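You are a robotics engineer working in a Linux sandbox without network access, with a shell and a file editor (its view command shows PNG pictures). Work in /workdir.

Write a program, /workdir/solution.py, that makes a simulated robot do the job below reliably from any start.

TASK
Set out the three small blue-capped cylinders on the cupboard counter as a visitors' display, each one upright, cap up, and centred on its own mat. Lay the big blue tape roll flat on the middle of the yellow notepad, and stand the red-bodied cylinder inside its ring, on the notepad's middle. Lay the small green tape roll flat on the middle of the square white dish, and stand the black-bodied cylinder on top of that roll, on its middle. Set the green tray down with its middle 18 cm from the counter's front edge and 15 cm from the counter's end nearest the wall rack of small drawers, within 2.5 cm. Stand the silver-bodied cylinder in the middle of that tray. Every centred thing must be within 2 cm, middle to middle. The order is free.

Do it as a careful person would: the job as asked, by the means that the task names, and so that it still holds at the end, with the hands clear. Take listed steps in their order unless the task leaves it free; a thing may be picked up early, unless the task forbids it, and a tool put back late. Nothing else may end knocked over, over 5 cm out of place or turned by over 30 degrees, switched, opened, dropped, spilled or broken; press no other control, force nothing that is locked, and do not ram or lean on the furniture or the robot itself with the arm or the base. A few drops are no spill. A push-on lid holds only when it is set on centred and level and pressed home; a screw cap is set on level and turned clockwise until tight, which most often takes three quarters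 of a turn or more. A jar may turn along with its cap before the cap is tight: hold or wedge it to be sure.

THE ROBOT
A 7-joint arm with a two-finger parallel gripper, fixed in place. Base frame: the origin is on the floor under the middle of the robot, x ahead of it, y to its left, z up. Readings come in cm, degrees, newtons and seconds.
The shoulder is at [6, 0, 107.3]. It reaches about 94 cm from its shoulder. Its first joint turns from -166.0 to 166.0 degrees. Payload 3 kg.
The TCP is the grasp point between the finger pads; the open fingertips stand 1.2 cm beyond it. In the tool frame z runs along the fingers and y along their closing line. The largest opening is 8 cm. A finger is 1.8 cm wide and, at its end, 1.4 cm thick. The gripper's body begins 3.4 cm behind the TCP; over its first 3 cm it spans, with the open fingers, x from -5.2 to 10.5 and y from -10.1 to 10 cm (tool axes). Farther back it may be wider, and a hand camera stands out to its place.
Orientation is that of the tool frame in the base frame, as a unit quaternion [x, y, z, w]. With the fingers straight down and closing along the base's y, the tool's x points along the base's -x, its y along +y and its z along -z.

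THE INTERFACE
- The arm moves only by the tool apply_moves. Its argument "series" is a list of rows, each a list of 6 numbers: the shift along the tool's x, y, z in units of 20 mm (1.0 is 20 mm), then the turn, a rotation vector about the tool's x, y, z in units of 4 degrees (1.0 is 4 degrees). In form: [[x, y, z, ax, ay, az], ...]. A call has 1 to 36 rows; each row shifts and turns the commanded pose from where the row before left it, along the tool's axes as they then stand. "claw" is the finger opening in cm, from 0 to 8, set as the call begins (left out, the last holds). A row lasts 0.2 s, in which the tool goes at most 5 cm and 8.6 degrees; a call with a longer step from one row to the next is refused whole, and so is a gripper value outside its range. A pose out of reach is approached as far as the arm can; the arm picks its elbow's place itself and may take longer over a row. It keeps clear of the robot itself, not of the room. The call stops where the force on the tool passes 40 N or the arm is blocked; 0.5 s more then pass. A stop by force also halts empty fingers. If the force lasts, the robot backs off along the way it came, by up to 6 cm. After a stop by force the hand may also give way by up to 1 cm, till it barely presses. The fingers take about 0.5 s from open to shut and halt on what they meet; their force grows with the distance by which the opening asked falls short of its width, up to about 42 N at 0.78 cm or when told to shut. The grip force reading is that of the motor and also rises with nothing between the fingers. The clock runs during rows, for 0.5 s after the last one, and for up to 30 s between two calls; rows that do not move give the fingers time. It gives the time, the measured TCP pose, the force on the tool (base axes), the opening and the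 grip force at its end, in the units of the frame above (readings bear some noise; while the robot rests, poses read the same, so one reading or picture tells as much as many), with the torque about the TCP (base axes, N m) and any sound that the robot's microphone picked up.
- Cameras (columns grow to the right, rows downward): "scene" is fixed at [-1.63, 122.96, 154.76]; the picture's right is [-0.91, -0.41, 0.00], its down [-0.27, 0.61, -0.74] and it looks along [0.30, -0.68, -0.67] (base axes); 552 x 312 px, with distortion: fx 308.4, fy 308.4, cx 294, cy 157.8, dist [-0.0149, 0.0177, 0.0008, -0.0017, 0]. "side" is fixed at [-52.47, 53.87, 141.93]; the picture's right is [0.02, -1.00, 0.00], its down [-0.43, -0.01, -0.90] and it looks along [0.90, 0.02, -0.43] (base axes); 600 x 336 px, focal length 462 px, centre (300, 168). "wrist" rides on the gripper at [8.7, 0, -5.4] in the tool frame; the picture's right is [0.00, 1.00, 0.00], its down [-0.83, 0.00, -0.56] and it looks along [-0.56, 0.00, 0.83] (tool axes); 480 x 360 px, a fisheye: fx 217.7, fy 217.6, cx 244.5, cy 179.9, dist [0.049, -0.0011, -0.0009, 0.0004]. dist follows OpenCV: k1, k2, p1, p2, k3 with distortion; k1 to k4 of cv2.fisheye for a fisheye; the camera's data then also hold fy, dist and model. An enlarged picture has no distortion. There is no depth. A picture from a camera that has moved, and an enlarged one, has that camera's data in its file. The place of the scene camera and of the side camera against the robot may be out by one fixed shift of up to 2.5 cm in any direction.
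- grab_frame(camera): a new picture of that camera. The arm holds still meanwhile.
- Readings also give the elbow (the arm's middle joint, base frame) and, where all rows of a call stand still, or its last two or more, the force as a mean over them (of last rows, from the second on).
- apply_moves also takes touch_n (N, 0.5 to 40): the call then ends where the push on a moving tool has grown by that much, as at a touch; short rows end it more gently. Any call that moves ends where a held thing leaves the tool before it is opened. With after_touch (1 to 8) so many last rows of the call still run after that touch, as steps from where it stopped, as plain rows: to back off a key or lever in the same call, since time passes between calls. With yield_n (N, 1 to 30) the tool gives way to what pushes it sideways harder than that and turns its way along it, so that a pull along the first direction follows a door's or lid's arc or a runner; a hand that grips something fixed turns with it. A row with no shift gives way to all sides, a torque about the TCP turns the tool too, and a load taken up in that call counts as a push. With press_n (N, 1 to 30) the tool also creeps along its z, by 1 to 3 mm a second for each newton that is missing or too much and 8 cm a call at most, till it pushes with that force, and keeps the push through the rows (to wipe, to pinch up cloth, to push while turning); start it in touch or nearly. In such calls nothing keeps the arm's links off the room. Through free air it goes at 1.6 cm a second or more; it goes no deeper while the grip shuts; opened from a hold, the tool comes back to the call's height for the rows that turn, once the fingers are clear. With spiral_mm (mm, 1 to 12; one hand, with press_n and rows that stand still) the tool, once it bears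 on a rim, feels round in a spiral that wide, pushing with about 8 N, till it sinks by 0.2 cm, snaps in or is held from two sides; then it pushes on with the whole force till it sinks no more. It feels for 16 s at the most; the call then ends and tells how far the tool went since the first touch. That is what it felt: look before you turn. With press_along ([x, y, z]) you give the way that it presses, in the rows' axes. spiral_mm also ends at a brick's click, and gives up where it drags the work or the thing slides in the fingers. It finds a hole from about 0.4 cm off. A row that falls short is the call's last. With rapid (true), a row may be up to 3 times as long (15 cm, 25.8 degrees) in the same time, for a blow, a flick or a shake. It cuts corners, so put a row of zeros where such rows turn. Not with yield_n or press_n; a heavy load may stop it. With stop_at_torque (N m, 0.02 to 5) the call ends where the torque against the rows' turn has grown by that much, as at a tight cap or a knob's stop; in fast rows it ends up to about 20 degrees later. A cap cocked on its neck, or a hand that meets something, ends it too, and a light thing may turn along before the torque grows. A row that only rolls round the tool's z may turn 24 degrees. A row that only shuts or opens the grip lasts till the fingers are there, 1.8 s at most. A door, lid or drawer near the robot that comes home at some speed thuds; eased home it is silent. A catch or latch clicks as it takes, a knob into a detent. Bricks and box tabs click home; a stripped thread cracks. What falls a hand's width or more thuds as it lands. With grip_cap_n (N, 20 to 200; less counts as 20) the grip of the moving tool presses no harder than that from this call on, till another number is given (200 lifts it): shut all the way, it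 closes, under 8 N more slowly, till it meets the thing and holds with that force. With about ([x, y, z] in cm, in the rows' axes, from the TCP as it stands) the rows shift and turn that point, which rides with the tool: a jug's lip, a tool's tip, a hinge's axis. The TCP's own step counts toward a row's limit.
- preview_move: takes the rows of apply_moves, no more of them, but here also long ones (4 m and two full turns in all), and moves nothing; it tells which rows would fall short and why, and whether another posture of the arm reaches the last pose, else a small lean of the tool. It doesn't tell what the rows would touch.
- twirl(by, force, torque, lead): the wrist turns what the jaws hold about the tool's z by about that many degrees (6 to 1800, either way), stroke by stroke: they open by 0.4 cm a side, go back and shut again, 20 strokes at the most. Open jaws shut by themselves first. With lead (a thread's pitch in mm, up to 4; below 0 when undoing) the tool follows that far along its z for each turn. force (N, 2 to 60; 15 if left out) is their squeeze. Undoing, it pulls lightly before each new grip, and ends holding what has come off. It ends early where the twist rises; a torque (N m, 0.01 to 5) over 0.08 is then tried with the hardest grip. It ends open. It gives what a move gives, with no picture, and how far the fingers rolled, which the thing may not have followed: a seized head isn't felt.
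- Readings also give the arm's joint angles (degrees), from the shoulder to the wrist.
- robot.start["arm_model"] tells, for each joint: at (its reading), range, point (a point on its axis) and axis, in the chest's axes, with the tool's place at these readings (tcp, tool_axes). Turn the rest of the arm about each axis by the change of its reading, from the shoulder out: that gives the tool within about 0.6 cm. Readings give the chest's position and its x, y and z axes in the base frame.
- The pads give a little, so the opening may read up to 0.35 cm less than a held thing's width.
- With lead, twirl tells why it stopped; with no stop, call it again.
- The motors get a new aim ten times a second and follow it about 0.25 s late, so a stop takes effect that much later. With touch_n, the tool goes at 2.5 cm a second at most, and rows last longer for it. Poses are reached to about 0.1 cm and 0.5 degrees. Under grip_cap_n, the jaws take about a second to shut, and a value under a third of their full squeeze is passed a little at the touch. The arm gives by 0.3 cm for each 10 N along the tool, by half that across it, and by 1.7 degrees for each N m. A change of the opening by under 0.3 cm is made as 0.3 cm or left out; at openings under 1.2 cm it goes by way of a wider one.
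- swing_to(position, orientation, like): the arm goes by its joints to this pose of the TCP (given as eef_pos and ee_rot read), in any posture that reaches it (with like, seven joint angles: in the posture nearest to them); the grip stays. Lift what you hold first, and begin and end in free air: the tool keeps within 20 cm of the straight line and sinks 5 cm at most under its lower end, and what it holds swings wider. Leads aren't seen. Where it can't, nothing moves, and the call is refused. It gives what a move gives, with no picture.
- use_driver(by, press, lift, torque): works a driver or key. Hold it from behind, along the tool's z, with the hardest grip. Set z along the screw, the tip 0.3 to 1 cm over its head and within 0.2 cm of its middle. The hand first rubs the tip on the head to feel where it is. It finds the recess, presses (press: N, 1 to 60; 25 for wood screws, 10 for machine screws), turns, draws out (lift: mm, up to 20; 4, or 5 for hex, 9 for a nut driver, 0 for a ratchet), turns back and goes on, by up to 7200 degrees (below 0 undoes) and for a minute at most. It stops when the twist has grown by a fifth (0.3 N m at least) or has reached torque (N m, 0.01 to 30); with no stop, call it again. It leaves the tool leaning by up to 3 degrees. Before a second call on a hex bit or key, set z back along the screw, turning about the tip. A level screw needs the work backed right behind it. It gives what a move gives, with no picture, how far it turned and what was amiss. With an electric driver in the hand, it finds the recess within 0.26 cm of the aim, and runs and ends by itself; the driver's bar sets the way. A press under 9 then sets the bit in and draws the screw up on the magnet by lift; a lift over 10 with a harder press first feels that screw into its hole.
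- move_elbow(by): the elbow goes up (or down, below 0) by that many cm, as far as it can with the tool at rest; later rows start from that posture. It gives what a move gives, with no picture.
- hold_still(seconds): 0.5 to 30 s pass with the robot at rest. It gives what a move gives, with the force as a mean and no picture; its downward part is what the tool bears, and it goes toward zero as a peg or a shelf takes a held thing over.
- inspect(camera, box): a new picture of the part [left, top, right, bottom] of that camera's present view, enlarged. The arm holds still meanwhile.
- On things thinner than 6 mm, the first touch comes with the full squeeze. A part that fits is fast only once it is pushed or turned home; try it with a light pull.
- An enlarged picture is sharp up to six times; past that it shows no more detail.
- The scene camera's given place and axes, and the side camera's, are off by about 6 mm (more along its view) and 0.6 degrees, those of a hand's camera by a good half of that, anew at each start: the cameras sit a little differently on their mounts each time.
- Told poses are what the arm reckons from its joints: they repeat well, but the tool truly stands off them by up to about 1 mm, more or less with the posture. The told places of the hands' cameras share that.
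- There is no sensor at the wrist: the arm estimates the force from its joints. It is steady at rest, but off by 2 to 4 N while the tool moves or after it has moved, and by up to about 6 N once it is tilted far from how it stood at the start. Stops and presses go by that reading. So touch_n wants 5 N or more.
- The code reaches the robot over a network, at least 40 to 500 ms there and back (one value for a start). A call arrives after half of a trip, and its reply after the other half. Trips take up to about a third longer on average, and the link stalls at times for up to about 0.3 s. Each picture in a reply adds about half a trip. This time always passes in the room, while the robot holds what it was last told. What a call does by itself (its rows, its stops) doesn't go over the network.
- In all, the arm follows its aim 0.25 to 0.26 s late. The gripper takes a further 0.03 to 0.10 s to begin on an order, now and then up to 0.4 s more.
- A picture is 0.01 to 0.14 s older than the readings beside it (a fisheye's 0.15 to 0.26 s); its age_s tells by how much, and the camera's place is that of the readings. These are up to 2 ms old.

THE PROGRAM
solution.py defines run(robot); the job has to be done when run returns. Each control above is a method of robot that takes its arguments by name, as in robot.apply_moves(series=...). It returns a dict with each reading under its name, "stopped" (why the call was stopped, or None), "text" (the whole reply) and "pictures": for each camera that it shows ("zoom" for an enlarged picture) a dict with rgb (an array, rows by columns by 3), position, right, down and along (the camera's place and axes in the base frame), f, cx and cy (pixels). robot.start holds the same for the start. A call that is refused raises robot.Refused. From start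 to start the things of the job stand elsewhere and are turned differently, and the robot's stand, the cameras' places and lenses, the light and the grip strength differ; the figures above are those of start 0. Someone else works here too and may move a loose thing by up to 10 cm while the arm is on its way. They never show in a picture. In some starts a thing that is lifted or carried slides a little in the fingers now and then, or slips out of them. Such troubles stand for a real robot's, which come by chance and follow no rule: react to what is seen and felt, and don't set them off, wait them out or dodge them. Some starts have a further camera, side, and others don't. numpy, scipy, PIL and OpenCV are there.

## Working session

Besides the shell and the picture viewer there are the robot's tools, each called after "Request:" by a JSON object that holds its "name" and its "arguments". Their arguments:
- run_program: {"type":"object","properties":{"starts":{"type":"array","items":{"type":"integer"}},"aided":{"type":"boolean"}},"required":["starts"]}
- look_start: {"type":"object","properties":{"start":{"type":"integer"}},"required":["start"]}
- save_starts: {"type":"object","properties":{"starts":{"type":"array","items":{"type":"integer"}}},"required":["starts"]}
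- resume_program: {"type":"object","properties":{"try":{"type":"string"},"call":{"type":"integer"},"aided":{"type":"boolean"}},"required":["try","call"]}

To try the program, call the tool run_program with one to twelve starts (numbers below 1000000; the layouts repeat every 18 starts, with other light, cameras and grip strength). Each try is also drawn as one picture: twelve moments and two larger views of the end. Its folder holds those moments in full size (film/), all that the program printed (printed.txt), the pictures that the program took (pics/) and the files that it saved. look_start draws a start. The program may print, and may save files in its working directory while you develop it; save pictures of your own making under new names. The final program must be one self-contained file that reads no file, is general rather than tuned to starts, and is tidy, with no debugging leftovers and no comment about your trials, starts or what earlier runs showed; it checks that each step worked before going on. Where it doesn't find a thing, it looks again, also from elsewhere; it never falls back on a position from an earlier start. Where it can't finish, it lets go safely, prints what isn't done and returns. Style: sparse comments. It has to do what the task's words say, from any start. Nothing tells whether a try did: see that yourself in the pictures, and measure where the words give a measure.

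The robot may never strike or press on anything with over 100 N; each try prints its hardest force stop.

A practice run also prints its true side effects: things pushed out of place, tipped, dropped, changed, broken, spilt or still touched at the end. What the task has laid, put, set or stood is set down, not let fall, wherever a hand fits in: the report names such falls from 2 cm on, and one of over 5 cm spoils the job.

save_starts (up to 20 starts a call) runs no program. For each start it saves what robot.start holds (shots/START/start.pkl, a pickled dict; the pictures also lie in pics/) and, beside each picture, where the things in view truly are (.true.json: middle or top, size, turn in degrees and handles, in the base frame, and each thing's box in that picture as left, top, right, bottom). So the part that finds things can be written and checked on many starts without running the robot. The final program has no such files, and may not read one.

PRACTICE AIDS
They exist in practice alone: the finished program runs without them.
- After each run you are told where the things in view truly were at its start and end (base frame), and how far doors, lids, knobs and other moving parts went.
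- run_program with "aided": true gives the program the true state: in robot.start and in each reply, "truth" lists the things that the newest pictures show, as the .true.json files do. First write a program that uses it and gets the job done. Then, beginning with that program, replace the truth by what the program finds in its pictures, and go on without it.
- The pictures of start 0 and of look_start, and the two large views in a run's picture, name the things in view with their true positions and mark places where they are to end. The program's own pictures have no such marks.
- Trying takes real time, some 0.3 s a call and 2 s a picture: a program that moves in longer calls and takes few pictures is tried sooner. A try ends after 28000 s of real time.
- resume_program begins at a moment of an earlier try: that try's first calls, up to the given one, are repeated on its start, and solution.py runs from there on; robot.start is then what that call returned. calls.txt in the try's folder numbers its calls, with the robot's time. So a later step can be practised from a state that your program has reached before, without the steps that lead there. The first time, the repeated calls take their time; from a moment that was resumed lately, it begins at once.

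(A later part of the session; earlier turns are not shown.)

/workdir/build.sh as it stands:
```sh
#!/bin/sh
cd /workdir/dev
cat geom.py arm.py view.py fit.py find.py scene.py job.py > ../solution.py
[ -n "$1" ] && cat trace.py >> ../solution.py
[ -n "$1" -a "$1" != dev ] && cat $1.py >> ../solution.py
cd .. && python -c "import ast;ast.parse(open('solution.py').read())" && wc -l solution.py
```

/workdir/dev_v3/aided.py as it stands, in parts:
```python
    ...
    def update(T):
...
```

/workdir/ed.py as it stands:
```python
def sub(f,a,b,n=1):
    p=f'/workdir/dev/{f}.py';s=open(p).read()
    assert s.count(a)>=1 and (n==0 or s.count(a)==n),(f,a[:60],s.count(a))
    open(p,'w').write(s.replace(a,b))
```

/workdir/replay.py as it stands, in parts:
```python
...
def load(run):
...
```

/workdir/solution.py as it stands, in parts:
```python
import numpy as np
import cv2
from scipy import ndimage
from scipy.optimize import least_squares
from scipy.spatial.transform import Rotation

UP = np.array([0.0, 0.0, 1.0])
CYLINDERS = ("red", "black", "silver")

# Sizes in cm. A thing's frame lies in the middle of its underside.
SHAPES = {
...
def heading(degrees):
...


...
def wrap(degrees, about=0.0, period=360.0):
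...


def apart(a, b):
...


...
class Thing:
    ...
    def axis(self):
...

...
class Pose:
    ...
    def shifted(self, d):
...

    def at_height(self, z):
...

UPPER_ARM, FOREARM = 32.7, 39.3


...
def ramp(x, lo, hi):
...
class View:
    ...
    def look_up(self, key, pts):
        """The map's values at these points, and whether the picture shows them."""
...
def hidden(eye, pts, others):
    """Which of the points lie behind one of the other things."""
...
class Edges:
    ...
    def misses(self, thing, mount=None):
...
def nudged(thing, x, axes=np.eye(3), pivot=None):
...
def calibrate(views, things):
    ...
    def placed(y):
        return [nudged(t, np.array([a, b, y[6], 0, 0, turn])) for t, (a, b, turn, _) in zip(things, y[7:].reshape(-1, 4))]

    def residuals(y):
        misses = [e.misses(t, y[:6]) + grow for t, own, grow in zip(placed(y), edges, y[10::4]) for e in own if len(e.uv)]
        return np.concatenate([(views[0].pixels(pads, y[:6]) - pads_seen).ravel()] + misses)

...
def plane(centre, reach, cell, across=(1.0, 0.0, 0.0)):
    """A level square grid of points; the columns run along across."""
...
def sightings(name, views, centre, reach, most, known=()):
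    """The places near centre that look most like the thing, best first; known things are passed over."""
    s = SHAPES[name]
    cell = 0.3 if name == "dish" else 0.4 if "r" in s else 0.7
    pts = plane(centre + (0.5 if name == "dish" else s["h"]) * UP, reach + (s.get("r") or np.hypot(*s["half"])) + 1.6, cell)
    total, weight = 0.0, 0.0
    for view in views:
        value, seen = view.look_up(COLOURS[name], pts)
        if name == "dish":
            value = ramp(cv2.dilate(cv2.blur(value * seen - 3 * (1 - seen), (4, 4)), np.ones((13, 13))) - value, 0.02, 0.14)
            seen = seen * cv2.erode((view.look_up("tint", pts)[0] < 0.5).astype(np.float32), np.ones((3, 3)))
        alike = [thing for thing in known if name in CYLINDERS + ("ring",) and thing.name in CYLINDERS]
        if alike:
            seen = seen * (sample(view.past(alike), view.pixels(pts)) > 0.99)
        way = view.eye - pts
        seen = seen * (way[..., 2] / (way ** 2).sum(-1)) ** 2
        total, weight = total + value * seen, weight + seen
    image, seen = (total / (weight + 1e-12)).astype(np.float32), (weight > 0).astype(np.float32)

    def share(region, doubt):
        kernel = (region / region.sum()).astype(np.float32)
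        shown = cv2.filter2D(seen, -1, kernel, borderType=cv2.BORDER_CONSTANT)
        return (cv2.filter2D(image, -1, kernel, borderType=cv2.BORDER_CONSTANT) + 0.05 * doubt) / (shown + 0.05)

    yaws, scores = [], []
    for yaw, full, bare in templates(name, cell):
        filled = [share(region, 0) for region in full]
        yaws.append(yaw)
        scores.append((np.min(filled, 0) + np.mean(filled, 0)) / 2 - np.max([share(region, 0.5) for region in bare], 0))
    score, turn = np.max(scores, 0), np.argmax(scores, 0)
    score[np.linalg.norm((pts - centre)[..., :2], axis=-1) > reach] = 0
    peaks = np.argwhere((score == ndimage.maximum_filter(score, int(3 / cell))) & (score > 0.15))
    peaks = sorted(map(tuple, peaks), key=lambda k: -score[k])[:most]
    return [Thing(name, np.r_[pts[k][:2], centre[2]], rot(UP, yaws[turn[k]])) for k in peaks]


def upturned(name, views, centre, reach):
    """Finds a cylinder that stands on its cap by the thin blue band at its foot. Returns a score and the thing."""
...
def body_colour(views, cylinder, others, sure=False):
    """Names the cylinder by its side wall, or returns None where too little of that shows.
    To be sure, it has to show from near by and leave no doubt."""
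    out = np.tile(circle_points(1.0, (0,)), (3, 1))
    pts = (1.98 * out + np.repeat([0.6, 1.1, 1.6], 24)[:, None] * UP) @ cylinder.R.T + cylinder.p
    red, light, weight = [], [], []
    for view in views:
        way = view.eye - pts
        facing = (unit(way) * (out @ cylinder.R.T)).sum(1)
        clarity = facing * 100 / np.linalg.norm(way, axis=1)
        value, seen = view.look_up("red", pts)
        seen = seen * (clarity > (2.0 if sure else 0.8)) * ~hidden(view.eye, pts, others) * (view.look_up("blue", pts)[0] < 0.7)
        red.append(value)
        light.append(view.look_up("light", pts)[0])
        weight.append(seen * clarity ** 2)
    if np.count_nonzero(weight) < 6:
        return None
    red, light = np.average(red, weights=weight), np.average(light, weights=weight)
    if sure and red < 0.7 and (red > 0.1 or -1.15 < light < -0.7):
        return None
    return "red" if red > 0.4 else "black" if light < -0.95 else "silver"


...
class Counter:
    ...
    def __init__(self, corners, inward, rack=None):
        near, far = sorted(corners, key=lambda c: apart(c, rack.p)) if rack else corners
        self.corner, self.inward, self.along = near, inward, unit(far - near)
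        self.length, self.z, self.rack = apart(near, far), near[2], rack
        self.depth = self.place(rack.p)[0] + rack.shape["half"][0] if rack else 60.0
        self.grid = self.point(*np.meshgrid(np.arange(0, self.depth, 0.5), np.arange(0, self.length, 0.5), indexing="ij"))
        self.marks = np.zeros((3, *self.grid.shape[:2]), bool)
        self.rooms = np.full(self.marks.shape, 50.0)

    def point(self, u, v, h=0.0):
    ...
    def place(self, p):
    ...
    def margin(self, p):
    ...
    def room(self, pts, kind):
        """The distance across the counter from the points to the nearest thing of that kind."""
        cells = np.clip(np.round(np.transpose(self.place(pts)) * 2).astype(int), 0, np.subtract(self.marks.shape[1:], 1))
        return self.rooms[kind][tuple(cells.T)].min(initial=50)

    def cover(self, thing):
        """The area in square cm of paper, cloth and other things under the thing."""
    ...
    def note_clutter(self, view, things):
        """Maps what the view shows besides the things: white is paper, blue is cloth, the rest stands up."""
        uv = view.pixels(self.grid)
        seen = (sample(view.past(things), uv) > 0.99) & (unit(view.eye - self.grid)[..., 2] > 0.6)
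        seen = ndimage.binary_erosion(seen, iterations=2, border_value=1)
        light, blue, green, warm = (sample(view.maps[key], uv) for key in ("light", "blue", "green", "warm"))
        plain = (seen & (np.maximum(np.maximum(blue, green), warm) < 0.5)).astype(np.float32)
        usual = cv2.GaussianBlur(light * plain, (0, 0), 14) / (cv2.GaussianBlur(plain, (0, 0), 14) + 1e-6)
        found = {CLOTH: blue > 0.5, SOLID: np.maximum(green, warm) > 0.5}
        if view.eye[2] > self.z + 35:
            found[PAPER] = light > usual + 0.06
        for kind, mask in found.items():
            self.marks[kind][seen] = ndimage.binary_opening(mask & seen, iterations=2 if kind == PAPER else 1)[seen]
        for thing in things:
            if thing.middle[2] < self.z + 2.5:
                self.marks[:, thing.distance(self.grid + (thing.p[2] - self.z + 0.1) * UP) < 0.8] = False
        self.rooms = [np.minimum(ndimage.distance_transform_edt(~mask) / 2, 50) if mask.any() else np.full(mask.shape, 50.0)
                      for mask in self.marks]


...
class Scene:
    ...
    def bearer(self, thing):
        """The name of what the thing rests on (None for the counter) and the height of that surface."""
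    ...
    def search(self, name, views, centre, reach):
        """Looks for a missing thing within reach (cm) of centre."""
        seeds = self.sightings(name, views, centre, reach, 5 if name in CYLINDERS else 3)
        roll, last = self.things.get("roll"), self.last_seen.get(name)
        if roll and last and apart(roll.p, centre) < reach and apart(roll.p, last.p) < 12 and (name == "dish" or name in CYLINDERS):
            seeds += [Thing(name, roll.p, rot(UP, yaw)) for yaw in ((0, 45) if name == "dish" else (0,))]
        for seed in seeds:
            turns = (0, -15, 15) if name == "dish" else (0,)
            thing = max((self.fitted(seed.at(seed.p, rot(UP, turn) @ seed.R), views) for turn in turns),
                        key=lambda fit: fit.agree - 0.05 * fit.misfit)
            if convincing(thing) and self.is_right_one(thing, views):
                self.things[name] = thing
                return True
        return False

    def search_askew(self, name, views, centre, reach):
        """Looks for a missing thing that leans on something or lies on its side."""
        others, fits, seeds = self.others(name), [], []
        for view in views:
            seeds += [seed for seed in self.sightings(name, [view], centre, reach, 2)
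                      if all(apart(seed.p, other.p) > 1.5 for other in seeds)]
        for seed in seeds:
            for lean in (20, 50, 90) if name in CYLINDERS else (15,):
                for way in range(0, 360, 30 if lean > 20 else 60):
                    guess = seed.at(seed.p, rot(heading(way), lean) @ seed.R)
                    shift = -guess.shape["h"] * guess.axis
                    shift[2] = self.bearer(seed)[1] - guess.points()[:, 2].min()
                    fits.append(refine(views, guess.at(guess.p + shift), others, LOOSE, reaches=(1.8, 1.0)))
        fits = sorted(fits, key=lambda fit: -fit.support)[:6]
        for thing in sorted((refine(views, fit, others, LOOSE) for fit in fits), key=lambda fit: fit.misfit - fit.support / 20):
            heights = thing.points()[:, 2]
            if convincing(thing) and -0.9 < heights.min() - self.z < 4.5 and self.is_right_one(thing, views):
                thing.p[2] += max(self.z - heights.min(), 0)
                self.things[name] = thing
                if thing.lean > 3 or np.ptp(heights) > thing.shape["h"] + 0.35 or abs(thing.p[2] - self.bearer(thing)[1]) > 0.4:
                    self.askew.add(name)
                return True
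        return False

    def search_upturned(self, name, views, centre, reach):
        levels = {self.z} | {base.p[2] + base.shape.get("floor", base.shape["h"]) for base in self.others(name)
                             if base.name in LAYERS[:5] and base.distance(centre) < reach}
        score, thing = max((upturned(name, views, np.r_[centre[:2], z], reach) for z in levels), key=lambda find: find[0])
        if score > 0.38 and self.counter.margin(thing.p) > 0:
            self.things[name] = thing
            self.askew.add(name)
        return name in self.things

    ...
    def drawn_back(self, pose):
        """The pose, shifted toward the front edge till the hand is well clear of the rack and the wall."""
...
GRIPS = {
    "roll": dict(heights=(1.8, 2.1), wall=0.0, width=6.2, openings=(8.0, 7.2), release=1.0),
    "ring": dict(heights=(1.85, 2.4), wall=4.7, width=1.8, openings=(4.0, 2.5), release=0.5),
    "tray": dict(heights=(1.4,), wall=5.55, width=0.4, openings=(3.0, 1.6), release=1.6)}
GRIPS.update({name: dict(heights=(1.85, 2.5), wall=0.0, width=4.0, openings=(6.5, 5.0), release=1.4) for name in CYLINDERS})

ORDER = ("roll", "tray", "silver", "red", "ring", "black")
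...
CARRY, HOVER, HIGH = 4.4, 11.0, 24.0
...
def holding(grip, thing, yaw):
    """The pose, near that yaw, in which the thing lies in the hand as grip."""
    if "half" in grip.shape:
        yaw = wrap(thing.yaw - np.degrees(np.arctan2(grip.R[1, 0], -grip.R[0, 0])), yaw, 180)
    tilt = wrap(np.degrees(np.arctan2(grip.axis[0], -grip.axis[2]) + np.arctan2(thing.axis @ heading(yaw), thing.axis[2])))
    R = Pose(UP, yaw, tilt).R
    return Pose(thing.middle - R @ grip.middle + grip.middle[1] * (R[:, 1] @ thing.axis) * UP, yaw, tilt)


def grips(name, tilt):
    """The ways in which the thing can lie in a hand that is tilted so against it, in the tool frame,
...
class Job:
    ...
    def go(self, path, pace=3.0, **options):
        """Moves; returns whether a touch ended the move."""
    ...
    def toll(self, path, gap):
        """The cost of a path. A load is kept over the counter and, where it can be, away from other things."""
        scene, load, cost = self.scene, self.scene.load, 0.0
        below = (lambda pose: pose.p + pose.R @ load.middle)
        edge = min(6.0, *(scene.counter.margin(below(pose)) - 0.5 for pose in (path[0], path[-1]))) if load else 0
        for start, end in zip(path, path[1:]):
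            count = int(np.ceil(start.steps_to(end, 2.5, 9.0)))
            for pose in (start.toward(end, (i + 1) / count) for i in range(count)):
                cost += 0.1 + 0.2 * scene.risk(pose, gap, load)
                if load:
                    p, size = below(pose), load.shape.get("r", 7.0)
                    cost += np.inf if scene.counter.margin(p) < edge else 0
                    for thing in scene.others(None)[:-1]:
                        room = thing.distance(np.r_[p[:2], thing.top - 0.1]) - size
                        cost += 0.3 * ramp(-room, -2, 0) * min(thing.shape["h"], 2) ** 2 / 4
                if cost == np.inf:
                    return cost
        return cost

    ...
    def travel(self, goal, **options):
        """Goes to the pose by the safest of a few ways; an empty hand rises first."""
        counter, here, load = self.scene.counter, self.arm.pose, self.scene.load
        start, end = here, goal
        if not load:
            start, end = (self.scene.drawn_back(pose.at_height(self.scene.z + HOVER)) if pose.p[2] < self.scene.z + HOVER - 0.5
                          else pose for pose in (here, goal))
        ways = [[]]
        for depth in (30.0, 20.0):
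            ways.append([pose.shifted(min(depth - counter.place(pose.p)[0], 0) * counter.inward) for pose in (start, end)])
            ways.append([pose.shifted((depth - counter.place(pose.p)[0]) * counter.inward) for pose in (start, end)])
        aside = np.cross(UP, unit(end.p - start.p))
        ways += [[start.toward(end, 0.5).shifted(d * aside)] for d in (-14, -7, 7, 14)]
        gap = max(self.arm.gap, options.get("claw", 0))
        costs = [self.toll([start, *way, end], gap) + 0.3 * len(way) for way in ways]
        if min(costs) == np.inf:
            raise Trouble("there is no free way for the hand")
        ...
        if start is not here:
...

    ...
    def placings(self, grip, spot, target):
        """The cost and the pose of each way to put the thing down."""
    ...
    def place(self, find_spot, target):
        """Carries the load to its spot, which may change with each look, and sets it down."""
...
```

```bash
cd /workdir && sed -n 250,602p dev/job.py; cat dev/trace.py
```

```text
                return
            for seed in scene.sightings(name, [view], spot.p, 25, 2):
                if all(apart(seed.p, other.p) > 4 for other in tried):
                    tried.append(seed)
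                    if scene.search(name, [self.visit(seed)], seed.p, 8) or self.examine(seed, 6):
                        return
        raise Trouble(f"the {LABELS[name]} was not found")

    def inspect(self):
        for group in (("dish", "roll", "black"), ("pad",), ("ring", "red"), ("tray", "silver")):
            if group[0] in self.things:
                self.scene.check(self.visit(self.things[group[0]]), group)

    # The goals

    def tray_spots(self):
        counter = self.scene.counter
        tray = self.things.get("tray") or self.scene.carried()
        yaw, spots = wrap(bearing(counter.along), self.tray_yaw, 90), []
        for turn in (0, 90):
            for du, dv in ((0, 0), (0, -0.7), (0, 0.7), (-0.7, 0), (0.7, 0)):
                spot = tray.at(counter.point(TRAY_SPOT[0] + du, TRAY_SPOT[1] + dv), rot(UP, yaw + turn))
                fixed = [other for other in self.in_the_way(spot) if other not in GRIPS]
                spots.append((spot, 100 * len(fixed) + 0.3 * counter.cover(spot) + 0.3 * np.hypot(du, dv) + turn / 30))
        return min(spots, key=lambda spot: spot[1])[0]

    def goal(self, name):
        if name == "tray":
            return self.tray_spots()
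        base = self.things[BASES[name]]
        middle = self.things["red"].p if name == "ring" else base.p
        return Thing(name, [*middle[:2], base.p[2] + base.shape.get("floor", base.shape["h"])])

    def offset(self, name):
        """How far the thing is from where it belongs, in cm; infinite if it does not rest on its base."""
        thing, base = self.things.get(name), BASES[name]
        if not thing or name in self.scene.askew or self.scene.bearer(thing)[0] != base:
            return np.inf
        if name == "ring" and ("red" not in self.things or apart(thing.p, self.things["red"].p) > 1.9):
            return np.inf
        if name == "roll" and np.abs((thing.p - self.things[base].p) @ self.things[base].R)[:2].max() > 0.7:
            return np.inf
        return apart(thing.p, self.things[base].p if base else self.scene.counter.point(*TRAY_SPOT))

    def done(self, name):
        return self.offset(name) < dict(ring=1.7, tray=1.6, red=0.7 if self.offset("ring") > 1.7 else 1.5).get(name, 1.3)

    def in_the_way(self, spot):
        """The names of the things that leave no room at spot."""
        def touching(other):
            if spot.name in CYLINDERS and other.name == "ring" and apart(spot.p, other.p) < other.shape["r"]:
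                return True
            lifted = spot.at(spot.p + 0.25 * UP)
            return min(other.distance(lifted.points()).min(), lifted.distance(other.points() + 0.3 * UP).min()) < 0.1

        return [other.name for other in self.scene.others(spot.name)
                if other.name not in (spot.name, BASES[spot.name]) and touching(other)]

    def parking(self, name, near):
        """A bare place on the counter for the thing, away from all else."""
        scene, counter = self.scene, self.scene.counter
        taken = [thing for thing in scene.others(name) if thing.name != name]
        taken += [] if name == "tray" else [Thing("tray", counter.point(*TRAY_SPOT), rot(UP, bearing(counter.along)))]
        spots = []
        for u in np.arange(8, 42, 3.0):
            for v in np.arange(8, counter.length - 8, 3.0):
                spot = Thing(name, counter.point(u, v), rot(UP, self.tray_yaw))
                pts = spot.points()
                room = min([thing.distance(pts).min() for thing in taken] + [counter.margin(pts).min()]
                           + [scene.last_seen[lost].distance(pts).min() - 8 for lost in scene.missing])
                strain = self.arm.strain(Pose(spot.p, self.arm.azimuth(spot.p) + 50))
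                spots.append((max(5 - room, 0) ** 2 + 0.1 * counter.cover(spot) + strain + apart(spot.p, near) / 15, spot))
        spots.sort(key=lambda spot: spot[0])
        if scene.load:
            spots = [(cost + min([np.inf] + [way[0] for way in self.placings(scene.load, spot, None)]), spot)
                     for cost, spot in spots[:30]]
        return min(spots, key=lambda spot: spot[0])[1]

    # Picking and placing

    def placing(self, grip, spot, yaw):
        """The pose in which the load comes to touch at spot, as level as the hand and the rack allow."""
        level, poses = holding(grip, spot, yaw), []
        for lean in (0, 3, 6, 9) if self.scene.load else (0,):
            pose = Pose(UP, level.yaw, np.clip(level.tilt, -22, 41) + lean)
            pose.p = spot.middle - pose.R @ grip.middle
            pose.p[2] = spot.p[2] - (grip.points() @ pose.R.T)[:, 2].min()
            room = self.scene.counter.headroom(PALM @ pose.R.T + pose.at_height(self.carry_height(pose, grip)).p)
            poses.append((min(room, 1.5), pose))
            if room > 1.5:
                break
        pose = max(poses, key=lambda option: option[0])[1]
        if grip.name == "ring" and "red" in self.things and apart(spot.p, self.things["red"].p) < 0.5:
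            # Leaves room for the inner finger between the ring and the cylinder.
            pose = pose.shifted(unit((pose.p - spot.p) * [1, 1, 0]))
        return pose

    def outlook(self, pose, grip, spot, target):
        """The pose from which the camera sees the place past the load."""
        if grip.name == "tray":
            return pose.at_height(self.carry_height(pose, grip))
        if grip.name in CYLINDERS:
            pose = Pose(pose.p, pose.yaw, min(pose.tilt, 20))
        return viewing(self.things[target] if target else spot, pose, self.carry_height(pose, grip), grip)

    def placings(self, grip, spot, target):
        """The cost and the pose of each way to put the thing down."""
        g, scene, ways = GRIPS[grip.name], self.scene, []
        for yaw in self.arm.azimuth(spot.p) + (ROLLS if "r" in grip.shape else np.array([-45.0, 135.0])):
            pose = self.placing(grip, spot, yaw)
            cost = scene.risk(pose, g["width"] + g["release"], skip=grip.name)
            if cost == np.inf and scene.load:
                cost = 4 + scene.risk(pose.shifted(0.3 * UP), g["width"] + g["release"], skip=grip.name)
            if cost < np.inf:
                look = self.outlook(pose, grip, spot, target)
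                cost += 0.5 * sum(scene.risk(q, g["width"], skip=grip.name) for q in (look, pose.at_height(look.p[2])))
                cost += max(7 - scene.counter.margin(look.p + look.R @ grip.middle), 0) ** 2 / 4
                ways.append((cost, pose))
        return ways

    def grasp_yaws(self, thing):
        """The hand's headings at which the pads meet the thing squarely."""
        azimuth = self.arm.azimuth(thing.p)
        if "half" in thing.shape:
            return azimuth + np.array([-45.0, 135.0])
        yaws = np.r_[azimuth + ROLLS, wrap(bearing(thing.axis) + np.array([0, 180]), azimuth + 50)]
        return [yaw for yaw in yaws if abs(thing.axis @ heading(yaw + 90)) < 0.1]

    def plan(self, name, spot, target):
        """The best grasp from which the thing can also be put down at spot; grasps that failed count as worse."""
        scene, thing, best = self.scene, self.things[name], (np.inf,)
        failures = [(grip, yaw) for grip, yaw in self.failures if grip.name == name]
        tilts = TILTS + ((-10.0, -20.0) if name in scene.askew else ()) + (LYING_TILTS if thing.lean > 35 else ())
        if thing.lean > 135:
            # A cylinder that stands on its cap is laid on its side first.
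            tilts = (-115.0, -125.0, -135.0)
        for extra, grip in sorted((option for tilt in tilts for option in grips(name, tilt)), key=lambda option: option[0]):
            extra += sum(np.allclose(grip.p, failed.p) for failed, _ in failures)
            ends = self.placings(grip, spot, target) if extra < best[0] else []
            for yaw in self.grasp_yaws(thing) if ends else ():
                pose = holding(grip, thing, yaw)
                rest = (extra + scene.risk(self.hovering(pose), 8) / 2 + abs(pose.yaw - self.arm.pose.yaw) / 400
                        + min(cost + abs(end.yaw - pose.yaw) / 200 for cost, end in ends)
                        + 0.5 * sum(abs(pose.yaw - failed) < 20 for _, failed in failures))
                for penalty, opening in enumerate(GRIPS[name]["openings"] if rest < best[0] else ()):
                    cost = rest + 1.5 * penalty + scene.risk(pose, opening, skip=name)
                    if cost < best[0]:
                        best = (cost, grip, pose.yaw, opening)
        if best[0] == np.inf:
            raise Trouble(f"the hand has no room to move the {LABELS[name]}")
        self.attempt = best[1:3]
        return best[1:]

    def hovering(self, pose):
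        return self.scene.drawn_back(pose.at_height(self.scene.z + HOVER).shifted((1 + pose.tilt / 8) * heading(pose.yaw)))

    def watch(self, needed=(), watched=None):
        """Takes a picture and brings all that it shows up to date."""
        view = self.scene.look()
        if self.scene.load:
            self.scene.measure_load(view)
        self.scene.check(view, needed, watched)

    def approach(self, name, find_spot, target, choosy):
        """Brings the open fingers over the thing, looking twice on the way. Returns the grip, its pose
        and the opening, or None if the pictures call for another plan."""
        scene = self.scene
        spot = find_spot()
        grip, yaw, opening = self.plan(name, spot, target)
        pose = holding(grip, self.things[name], yaw)
        bearable = scene.risk(pose, opening, skip=name) + (3 if choosy else 100)
        self.travel(self.hovering(pose), claw=8)
        for height in (max(self.things[name].top + 3.3 - pose.p[2], 3.5), None):
            self.watch(*(([], name) if name in scene.askew else ([name],)))
            expected, pose = pose, holding(grip, self.things[name], yaw)
            if (expected.steps_to(pose, 2.0, 15) > 1 or apart(find_spot().p, spot.p) > 1.5
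                    or scene.risk(pose, opening, skip=name) > bearable):
                return None
            if height:
                self.go([pose.shifted(height * UP)], claw=opening)
        if apart(expected.p, pose.p) > 0.3:
            self.go([pose.at_height(self.arm.tcp[2])], 1.0)
        return grip, pose, opening

    def pick(self, name, find_spot, target):
        scene, arm = self.scene, self.arm
        for choosy in (True, True, False, False):
            if approached := self.approach(name, find_spot, target, choosy):
                break
        else:
            raise Trouble(f"the {LABELS[name]} or something beside it keeps moving")
        grip, pose, opening = approached
        if self.go([pose], 0.8, touch_n=8) and arm.tcp[2] > pose.p[2] + 0.3:
            scene.lose(name)
            self.withdraw()
            raise Trouble(f"the fingers met something on the way down to the {LABELS[name]}")
        arm.grip(0)
        if not max(GRIPS[name]["width"] - 0.7, 0.07) < arm.gap < GRIPS[name]["width"] + 0.4:
            scene.lose(name)
            arm.grip(opening)
            self.withdraw()
            raise Trouble(f"the fingers did not close on the {LABELS[name]}")
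        thing, self.losses[name] = scene.take(name), 0
        shift = ((thing.middle - arm.tcp) @ arm.axes - grip.middle) * [1, 0, 1]
        scene.load = grip.at(grip.p + (shift if not GRIPS[name]["wall"] or thing.lean < 3 else 0))
        self.go([pose.at_height(max(self.carry_height(pose, scene.load), pose.p[2] + 1.5))], 1.5)
        self.watch()

    def place(self, find_spot, target):
        """Carries the load to its spot, which may change with each look, and sets it down."""
        scene, arm, name = self.scene, self.arm, self.scene.load.name
        needed, slack = [target] if target else [], 0.4 if target else 1.2
        for _ in range(5):
            spot = find_spot()
            ways = [(cost + abs(pose.yaw - arm.pose.yaw) / 200, pose) for cost, pose in self.placings(scene.load, spot, target)]
            cost, pose = min(ways, key=lambda way: way[0], default=(np.inf, None))
            if cost == np.inf or self.in_the_way(spot):
                raise Trouble(f"there is no room to set the {LABELS[name]} down")
            self.travel(self.outlook(pose, scene.load, spot, target))
            self.watch(needed)
            if apart(find_spot().p, spot.p) > 2.5:
                continue
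            spot = find_spot()
            pose = self.placing(scene.load, spot, pose.yaw)
            above = pose.at_height(max(self.carry_height(pose, scene.load), pose.p[2] + 1.2))
            self.go([arm.pose.at_height(above.p[2]), above], 1.5)
            self.watch(watched=target)
            if apart(find_spot().p, spot.p) > 0.4 or self.in_the_way(spot):
                continue
            pose = self.placing(scene.load, spot, pose.yaw)
            if self.lower(pose) and arm.tcp[2] < pose.p[2] + slack:
                return self.release(spot.p[2])
            slack += 0.4
            self.go([above], 1.0)
        raise Trouble(f"the {LABELS[name]} would not go down at its place")

    def lower(self, pose):
        """Lowers the load; returns whether it touched. A load that sags may swing level on the way."""
        load = self.scene.load
        if self.arm.pose.steps_to(pose.at_height(self.arm.pose.p[2]), 0.15, 1.0) > 1:
            self.go([pose.at_height(self.arm.pose.p[2])], 1.0)
        depth = 1.5 + min(np.ptp((load.points() @ pose.R.T)[:, 2]) - load.shape["h"], 3.0)
        return self.go([pose.shifted(0.6 * UP)], 0.8, touch_n=7) or self.go([pose.shifted(-depth * UP)], 0.15, touch_n=6)

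    def release(self, z):
        thing = self.scene.carried().level(z)
        self.arm.grip(self.arm.gap + GRIPS[thing.name]["release"])
        self.things[thing.name], self.scene.load = thing, None
        self.withdraw()
        return thing

    def transfer(self, name, find_spot, target=None):
        if self.arm.twist > 30:
            self.stand_back()
        self.pick(name, find_spot, target)
        thing = self.place(find_spot, target)
        seen = self.things[target] if target and name != "ring" else thing
        look = self.scene.drawn_back(viewing(seen, self.arm.pose, self.scene.z + HOVER))
        if self.scene.risk(look, 8) < np.inf:
            self.travel(look, claw=8)
            view = self.scene.look()
        else:
            view = self.visit(seen)
        self.scene.check(view, [name, target])
        self.attempt = None

    def advance(self, name):
        """Clears what is on the thing or at its place, lays it level, or else brings it there."""
        scene, thing = self.scene, self.things[name]
        blockers = [other.name for other in self.things.values() if scene.bearer(other)[0] == name]
        ring = self.things.get("ring")
        if name in CYLINDERS and ring and apart(thing.p, ring.p) < (7.6 if "ring" in scene.askew else 2.5):
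            blockers.append("ring")
        if name in scene.askew:
            blockers.append(name)
        else:
            blockers += [other for other in self.in_the_way(self.goal(name)) if other in GRIPS]
        if blockers:
            blocker = max(blockers, key=lambda other: self.things[other].top + 5 * (other == "ring"))
            spot = self.parking(blocker, self.things[blocker].p)
            self.transfer(blocker, lambda: spot)
        elif name == "tray":
            spot = self.goal(name)
            self.transfer(name, lambda: spot)
        else:
            self.transfer(name, lambda: self.goal(name), "red" if name == "ring" else BASES[name])

    def put_down(self):
        """Gets the hand empty without a fall."""
        if self.scene.load:
            try:
                spot = self.parking(self.scene.load.name, self.scene.carried().p)
                self.place(lambda: spot, None)
            except Trouble as trouble:
                print(f"Could not put it aside: {trouble}.")
        if self.scene.load:
            drop = self.scene.carried().points()[:, 2].min() - self.scene.z + 1.0
            self.go([self.arm.pose.shifted(-drop * UP)], 0.25, touch_n=6)
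            self.scene.lose(self.release(self.scene.z).name)

    def next_step(self):
        ready = [name for name in ORDER if name in self.things and self.tries[name] < TRIES and not self.done(name)
                 and (name in self.scene.askew or (name not in AFTER or self.done(AFTER[name]))
                      and (BASES[name] in self.things or not BASES[name]))]
        return min(ready, key=lambda name: (self.tries[name] // 3, name not in self.scene.askew), default=None)

    def work(self):
        for swerve in (0, 12, -12):
            try:
                self.survey(swerve)
                break
            except Trouble as trouble:
                print(f"Looking again: {trouble}.")
                self.things.clear()
        else:
            return
        self.tray_yaw = self.things["tray"].yaw if "tray" in self.things else bearing(self.scene.counter.along)
        hunts = dict.fromkeys(LAYERS, 0)
        for _ in range(100):
            try:
                self.put_down()
                step = self.next_step()
                lost = [name for name in self.scene.missing if hunts[name] < (1 if step else 3)]
                if lost:
                    hunts[lost[0]] += 1
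                    self.hunt(lost[0], ROLLS[4:10] if hunts[lost[0]] % 2 else ROLLS[15:])
                    hunts[lost[0]] = 0
                elif step:
                    self.tries[step] += 1
                    self.checked = False
                    self.advance(step)
                elif self.checked:
                    return
                else:
                    self.inspect()
                    self.checked = True
            except Trouble as trouble:
                print(f"Trying again: {trouble}.")
                self.failures += [self.attempt] if self.attempt else []
                self.attempt = None


def run(robot):
    job = Job(robot)
    job.work()
    if job.scene.counter:
        try:
            job.put_down()
            job.stand_back()
        except Trouble as trouble:
            print(f"Could not draw back: {trouble}.")
    left = [LABELS[name] for name in ORDER if not (job.scene.counter and job.done(name))]
    print("Not in place: " + ", ".join(left) + "." if left else "The display is set out.")


import pickle, traceback, time as _time
_f = open("log.txt", "a")
def LOG(*a):
    _f.write(" ".join(str(x) for x in a) + "\n"); _f.flush()
np.set_printoptions(precision=2, suppress=True, linewidth=200)
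_print = print
def print(*a):
    LOG("PRINT", *a); _print(*a)
_views = []
def _uv(scene, p):
    return np.r_[scene.counter.place(p), p[2] - scene.z] if scene.counter else p
def _wrap(cls, name, after):
    old = getattr(cls, name)
    def new(self, *a, **k):
        r = old(self, *a, **k)
        after(self, r, *a, **k)
        return r
    setattr(cls, name, new)
_S = []; _last = []
def _look(s, view):
    if not _S: _S.append(s)
    st = s.arm.state
    _views.append(dict(tag=str(len(_views)), pic=_last[0]["pictures"]["wrist"], pos=s.arm.tcp, axes=s.arm.axes, gap=s.arm.gap, truth=_last[0].get("truth"),
                       W={n: (t.p, t.R) for n, t in s.things.items()}, load=s.load and (s.load.name, s.load.p, s.load.R), z=s.z, askew=set(s.askew), mount=s.camera.mount))
    LOG("  look", len(_views) - 1, "t", st["t"])
_wrap(Scene, "look", _look)
def _call(arm, r, control, **k):
    if control != "hold_still" or k["seconds"] > 0.5:
        st = arm.state
        LOG("      ", control[:5], len(k.get("series", [])), {a: b for a, b in k.items() if a not in ("series", "position", "orientation", "like")}, _uv(_S[0], arm.tcp) if _S else arm.tcp,
            "yaw %.0f tilt %.0f" % (arm.measured().yaw, arm.measured().tilt), "gap", arm.gap, "J", np.round(st["joint angles"]).astype(int), "F", st["contact_force"], r or "", st.get("sound") or "")
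_wrap(Arm, "call", _call)
def _fit(s, t, seed, views):
    if not convincing(t) and t.shown > 0.25 or apart(t.p, seed.p) > 0.5 and convincing(t):
        LOG("    fit", t.name, _uv(s, seed.p), "->", _uv(s, t.p), "shown %.2f agree %.2f spread %.2f misfit %.2f" % (t.shown, t.agree, t.spread, t.misfit))
_wrap(Scene, "fitted", _fit)
_wrap(Scene, "lose", lambda s, r, n: LOG("    LOSE", n))
_wrap(Scene, "search", lambda s, r, n, *a: LOG("    search", n, r, _uv(s, s.things[n].p) if r else ""))
_wrap(Scene, "measure_load", lambda s, r, v: LOG("    load", r, s.load.name, s.load.p, "axis", s.load.R[:, 2]))
_wrap(Job, "survey", lambda j, r, *a: LOG("SURVEY z %.2f" % j.scene.z, j.scene.camera.mount, "corner", j.scene.counter.corner, "ang %.1f" % bearing(j.scene.counter.inward), "L %.1f D %.1f" % (j.scene.counter.length, j.scene.counter.depth),
      "rack", _uv(j.scene, j.scene.counter.rack.p), {n: _uv(j.scene, t.p) for n, t in j.things.items()}))
_wrap(Job, "plan", lambda j, r, n, spot, t: LOG("PLAN", n, _uv(j.scene, j.things[n].p), "->", _uv(j.scene, spot.p), "grip", r[0].p, "yaw %.0f" % r[1], "open", r[2]))
_wrap(Scene, "search_askew", lambda s, r, n, *a: LOG("    ASKEW", n, r, *((_uv(s, s.things[n].middle), s.things[n].middle, "axis", s.things[n].axis, "lean %.0f" % s.things[n].lean) if r else ())))
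_wrap(Scene, "search_upturned", lambda s, r, n, *a: LOG("    UPTURNED", n, r, _uv(s, s.things[n].middle) if r else ""))
_wrap(Job, "lower", lambda j, r, pose: LOG("    lower", r, j.arm.tcp - pose.p))
_wrap(Job, "transfer", lambda j, r, n, *a, **k: LOG("PLACED", n, "offset %.2f" % j.offset(n)))
_wrap(Job, "inspect", lambda j, r: LOG("INSPECT", {n: round(j.offset(n), 2) for n in ORDER}))
_run = run
def run(robot):
    t = _time.process_time()
    grab = robot.grab_frame
    def grab_frame(**k):
        _last[:] = [grab(**k)]
        return _last[0]
    robot.grab_frame = grab_frame
    try:
        _run(robot)
    except Exception:
        LOG(traceback.format_exc()); raise
    finally:
        LOG("CPU %.1f" % (_time.process_time() - t))
        pickle.dump(_views, open("views.pkl", "wb"))
```

```bash
cd /workdir && cp -r dev dev_v4 && cat > /tmp/tidy.py <<'EOF'
from ed import sub
sub('geom', '''import numpy as np
import cv2
from scipy import ndimage
from scipy.optimize import least_squares
from scipy''', '''"""Sets out three cylinders, two tape rolls and a tray on the counter.

The wrist camera surveys the counter, and models of the things are fitted to its pictures. Each thing
is then picked up, carried low, lowered till it touches, and measured where it stands. Lengths are in
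cm, angles in degrees.
"""
import cv2
import numpy as np
from scipy import ndimage
from scipy''')
sub('geom', "# Sizes in cm. A thing's frame", "# A thing's frame")
sub('arm', 'UPPER_ARM, FOREARM = 32.7, 39.3', '\nUPPER_ARM, FOREARM = 32.7, 39.3')
sub('fit', '''        return [nudged(t, np.array([a, b, y[6], 0, 0, turn])) for t, (a, b, turn, _) in zip(things, y[7:].reshape(-1, 4))]
''', '''        return [nudged(thing, np.array([dx, dy, y[6], 0, 0, turn]))
                for thing, (dx, dy, turn, _) in zip(things, y[7:].reshape(-1, 4))]
''')
sub('fit', '''        misses = [e.misses(t, y[:6]) + grow for t, own, grow in zip(placed(y), edges, y[10::4]) for e in own if len(e.uv)]
''', '''        misses = [e.misses(thing, y[:6]) + grow
                  for thing, own, grow in zip(placed(y), edges, y[10::4]) for e in own if len(e.uv)]
''')
sub('find', '''    pts = plane(centre + (0.5 if name == "dish" else s["h"]) * UP, reach + (s.get("r") or np.hypot(*s["half"])) + 1.6, cell)
''', '''    size = (s.get("r") or np.hypot(*s["half"])) + 1.6
    pts = plane(centre + (0.5 if name == "dish" else s["h"]) * UP, reach + size, cell)
''')
sub('find', '''            value = ramp(cv2.dilate(cv2.blur(value * seen - 3 * (1 - seen), (4, 4)), np.ones((13, 13))) - value, 0.02, 0.14)
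''', '''            brightest = cv2.dilate(cv2.blur(value * seen - 3 * (1 - seen), (4, 4)), np.ones((13, 13)))
            value = ramp(brightest - value, 0.02, 0.14)
''')
sub('find', '''        scores.append((np.min(filled, 0) + np.mean(filled, 0)) / 2 - np.max([share(region, 0.5) for region in bare], 0))
''', '''        spilt = [share(region, 0.5) for region in bare]
        scores.append((np.min(filled, 0) + np.mean(filled, 0)) / 2 - np.max(spilt, 0))
''')
sub('find', '''        filled = [share(region, 0) for region in full]
        yaws.append(yaw)
        spilt = [share(region, 0.5) for region in bare]
''', '''        filled = [share(region, 0) for region in full]
        spilt = [share(region, 0.5) for region in bare]
        yaws.append(yaw)
''')
sub('find', '''        seen = seen * (clarity > (2.0 if sure else 0.8)) * ~hidden(view.eye, pts, others) * (view.look_up("blue", pts)[0] < 0.7)
''', '''        seen = seen * (clarity > (2.0 if sure else 0.8)) * (view.look_up("blue", pts)[0] < 0.7)
        seen = seen * ~hidden(view.eye, pts, others)
''')
sub('find', '''        self.grid = self.point(*np.meshgrid(np.arange(0, self.depth, 0.5), np.arange(0, self.length, 0.5), indexing="ij"))
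''', '''        self.grid = self.point(*np.mgrid[0:self.depth:0.5, 0:self.length:0.5])
''')
sub('find', '''        cells = np.clip(np.round(np.transpose(self.place(pts)) * 2).astype(int), 0, np.subtract(self.marks.shape[1:], 1))
        return self.rooms[kind][tuple(cells.T)].min(initial=50)
''', '''        cells = np.round(np.transpose(self.place(pts)) * 2).astype(int)
        cells = np.clip(cells, 0, np.subtract(self.marks.shape[1:], 1))
        return self.rooms[kind][tuple(cells.T)].min(initial=50)
''')
sub('find', '''        self.rooms = [np.minimum(ndimage.distance_transform_edt(~mask) / 2, 50) if mask.any() else np.full(mask.shape, 50.0)
                      for mask in self.marks]
''', '''        for kind, mask in enumerate(self.marks):
            self.rooms[kind] = np.minimum(ndimage.distance_transform_edt(~mask) / 2, 50) if mask.any() else 50
''')
sub('scene', '''        if roll and last and apart(roll.p, centre) < reach and apart(roll.p, last.p) < 12 and (name == "dish" or name in CYLINDERS):
''', '''        by_roll = roll and last and apart(roll.p, centre) < reach and apart(roll.p, last.p) < 12
        if by_roll and name in ("dish", *CYLINDERS):
''')
sub('scene', '''        fits = sorted(fits, key=lambda fit: -fit.support)[:6]
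        for thing in sorted((refine(views, fit, others, LOOSE) for fit in fits), key=lambda fit: fit.misfit - fit.support / 20):
''', '''        fits = [refine(views, fit, others, LOOSE) for fit in sorted(fits, key=lambda fit: -fit.support)[:6]]
        for thing in sorted(fits, key=lambda fit: fit.misfit - fit.support / 20):
''')
sub('scene', '''                if thing.lean > 3 or np.ptp(heights) > thing.shape["h"] + 0.35 or abs(thing.p[2] - self.bearer(thing)[1]) > 0.4:
''', '''                tilted = thing.lean > 3 or np.ptp(heights) > thing.shape["h"] + 0.35
                if tilted or abs(thing.p[2] - self.bearer(thing)[1]) > 0.4:
''')
sub('scene', '''        score, thing = max((upturned(name, views, np.r_[centre[:2], z], reach) for z in levels), key=lambda find: find[0])
''', '''        finds = [upturned(name, views, np.r_[centre[:2], z], reach) for z in levels]
        score, thing = max(finds, key=lambda find: find[0])
''')
sub('job', '''    "tray": dict(heights=(1.4,), wall=5.55, width=0.4, openings=(3.0, 1.6), release=1.6)}
GRIPS.update({name: dict(heights=(1.85, 2.5), wall=0.0, width=4.0, openings=(6.5, 5.0), release=1.4) for name in CYLINDERS})
''', '''    "tray": dict(heights=(1.4,), wall=5.55, width=0.4, openings=(3.0, 1.6), release=1.6),
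    **dict.fromkeys(CYLINDERS, dict(heights=(1.85, 2.5), wall=0.0, width=4.0, openings=(6.5, 5.0), release=1.4))}
''')
sub('job', '''    tilt = wrap(np.degrees(np.arctan2(grip.axis[0], -grip.axis[2]) + np.arctan2(thing.axis @ heading(yaw), thing.axis[2])))
''', '''    lean = np.arctan2(thing.axis @ heading(yaw), thing.axis[2])
    tilt = wrap(np.degrees(np.arctan2(grip.axis[0], -grip.axis[2]) + lean))
''')
sub('job', '''        scene, load, cost = self.scene, self.scene.load, 0.0
        below = (lambda pose: pose.p + pose.R @ load.middle)
        edge = min(6.0, *(scene.counter.margin(below(pose)) - 0.5 for pose in (path[0], path[-1]))) if load else 0
''', '''        scene, load, cost, edge = self.scene, self.scene.load, 0.0, 6.0
        for pose in (path[0], path[-1]) if load else ():
            edge = min(edge, scene.counter.margin(pose.p + pose.R @ load.middle) - 0.5)
''')
sub('job', '''p, size = below(pose), load''', '''p, size = pose.p + pose.R @ load.middle, load''')
sub('job', '''            start, end = (self.scene.drawn_back(pose.at_height(self.scene.z + HOVER)) if pose.p[2] < self.scene.z + HOVER - 0.5
                          else pose for pose in (here, goal))
        ways = [[]]
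        for depth in (30.0, 20.0):
            ways.append([pose.shifted(min(depth - counter.place(pose.p)[0], 0) * counter.inward) for pose in (start, end)])
            ways.append([pose.shifted((depth - counter.place(pose.p)[0]) * counter.inward) for pose in (start, end)])
''', '''            z = self.scene.z + HOVER
            start, end = (self.scene.drawn_back(pose.at_height(z)) if pose.p[2] < z - 0.5 else pose
                          for pose in (here, goal))
        ways = [[]]
        for depth in (30.0, 20.0):
            for most in (0.0, np.inf):
                ways.append([pose.shifted(min(depth - counter.place(pose.p)[0], most) * counter.inward)
                             for pose in (start, end)])
''')
sub('job', '''                spots.append((max(5 - room, 0) ** 2 + 0.1 * counter.cover(spot) + strain + apart(spot.p, near) / 15, spot))
''', '''                cost = max(5 - room, 0) ** 2 + 0.1 * counter.cover(spot) + strain + apart(spot.p, near) / 15
                spots.append((cost, spot))
''')
sub('job', '''        for extra, grip in sorted((option for tilt in tilts for option in grips(name, tilt)), key=lambda option: option[0]):
''', '''        options = [option for tilt in tilts for option in grips(name, tilt)]
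        for extra, grip in sorted(options, key=lambda option: option[0]):
''')
sub('job', '''        return self.scene.drawn_back(pose.at_height(self.scene.z + HOVER).shifted((1 + pose.tilt / 8) * heading(pose.yaw)))
''', '''        above = pose.at_height(self.scene.z + HOVER)
        return self.scene.drawn_back(above.shifted((1 + pose.tilt / 8) * heading(pose.yaw)))
''')
sub('job', '''            ways = [(cost + abs(pose.yaw - arm.pose.yaw) / 200, pose) for cost, pose in self.placings(scene.load, spot, target)]
            cost, pose = min(ways, key=lambda way: way[0], default=(np.inf, None))
''', '''            cost, pose = min(self.placings(scene.load, spot, target), default=(np.inf, None),
                             key=lambda way: way[0] + abs(way[1].yaw - arm.pose.yaw) / 200)
''')
sub('job', '''        return self.go([pose.shifted(0.6 * UP)], 0.8, touch_n=7) or self.go([pose.shifted(-depth * UP)], 0.15, touch_n=6)
''', '''        return (self.go([pose.shifted(0.6 * UP)], 0.8, touch_n=7)
                or self.go([pose.shifted(-depth * UP)], 0.15, touch_n=6))
''')
EOF
python /tmp/tidy.py && ./build.sh && python lint.py; awk 'length>120{print FNR": "$0}' solution.py; grep -n "Trouble as\|except " solution.py
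```

```text
1675 solution.py
attrs never read set()
long [(1364, 121)]
1364:         return self.offset(name) < dict(ring=1.7, tray=1.6, red=0.7 if self.offset("ring") > 1.7 else 1.5).get(name, 1.3)
228:        except self.robot.Refused as refusal:
289:            except Trouble:
1220:        except Trouble:
1291:            except Trouble:
1616:            except Trouble as trouble:
1634:            except Trouble as trouble:
1659:            except Trouble as trouble:
1672:        except Trouble as trouble:
```

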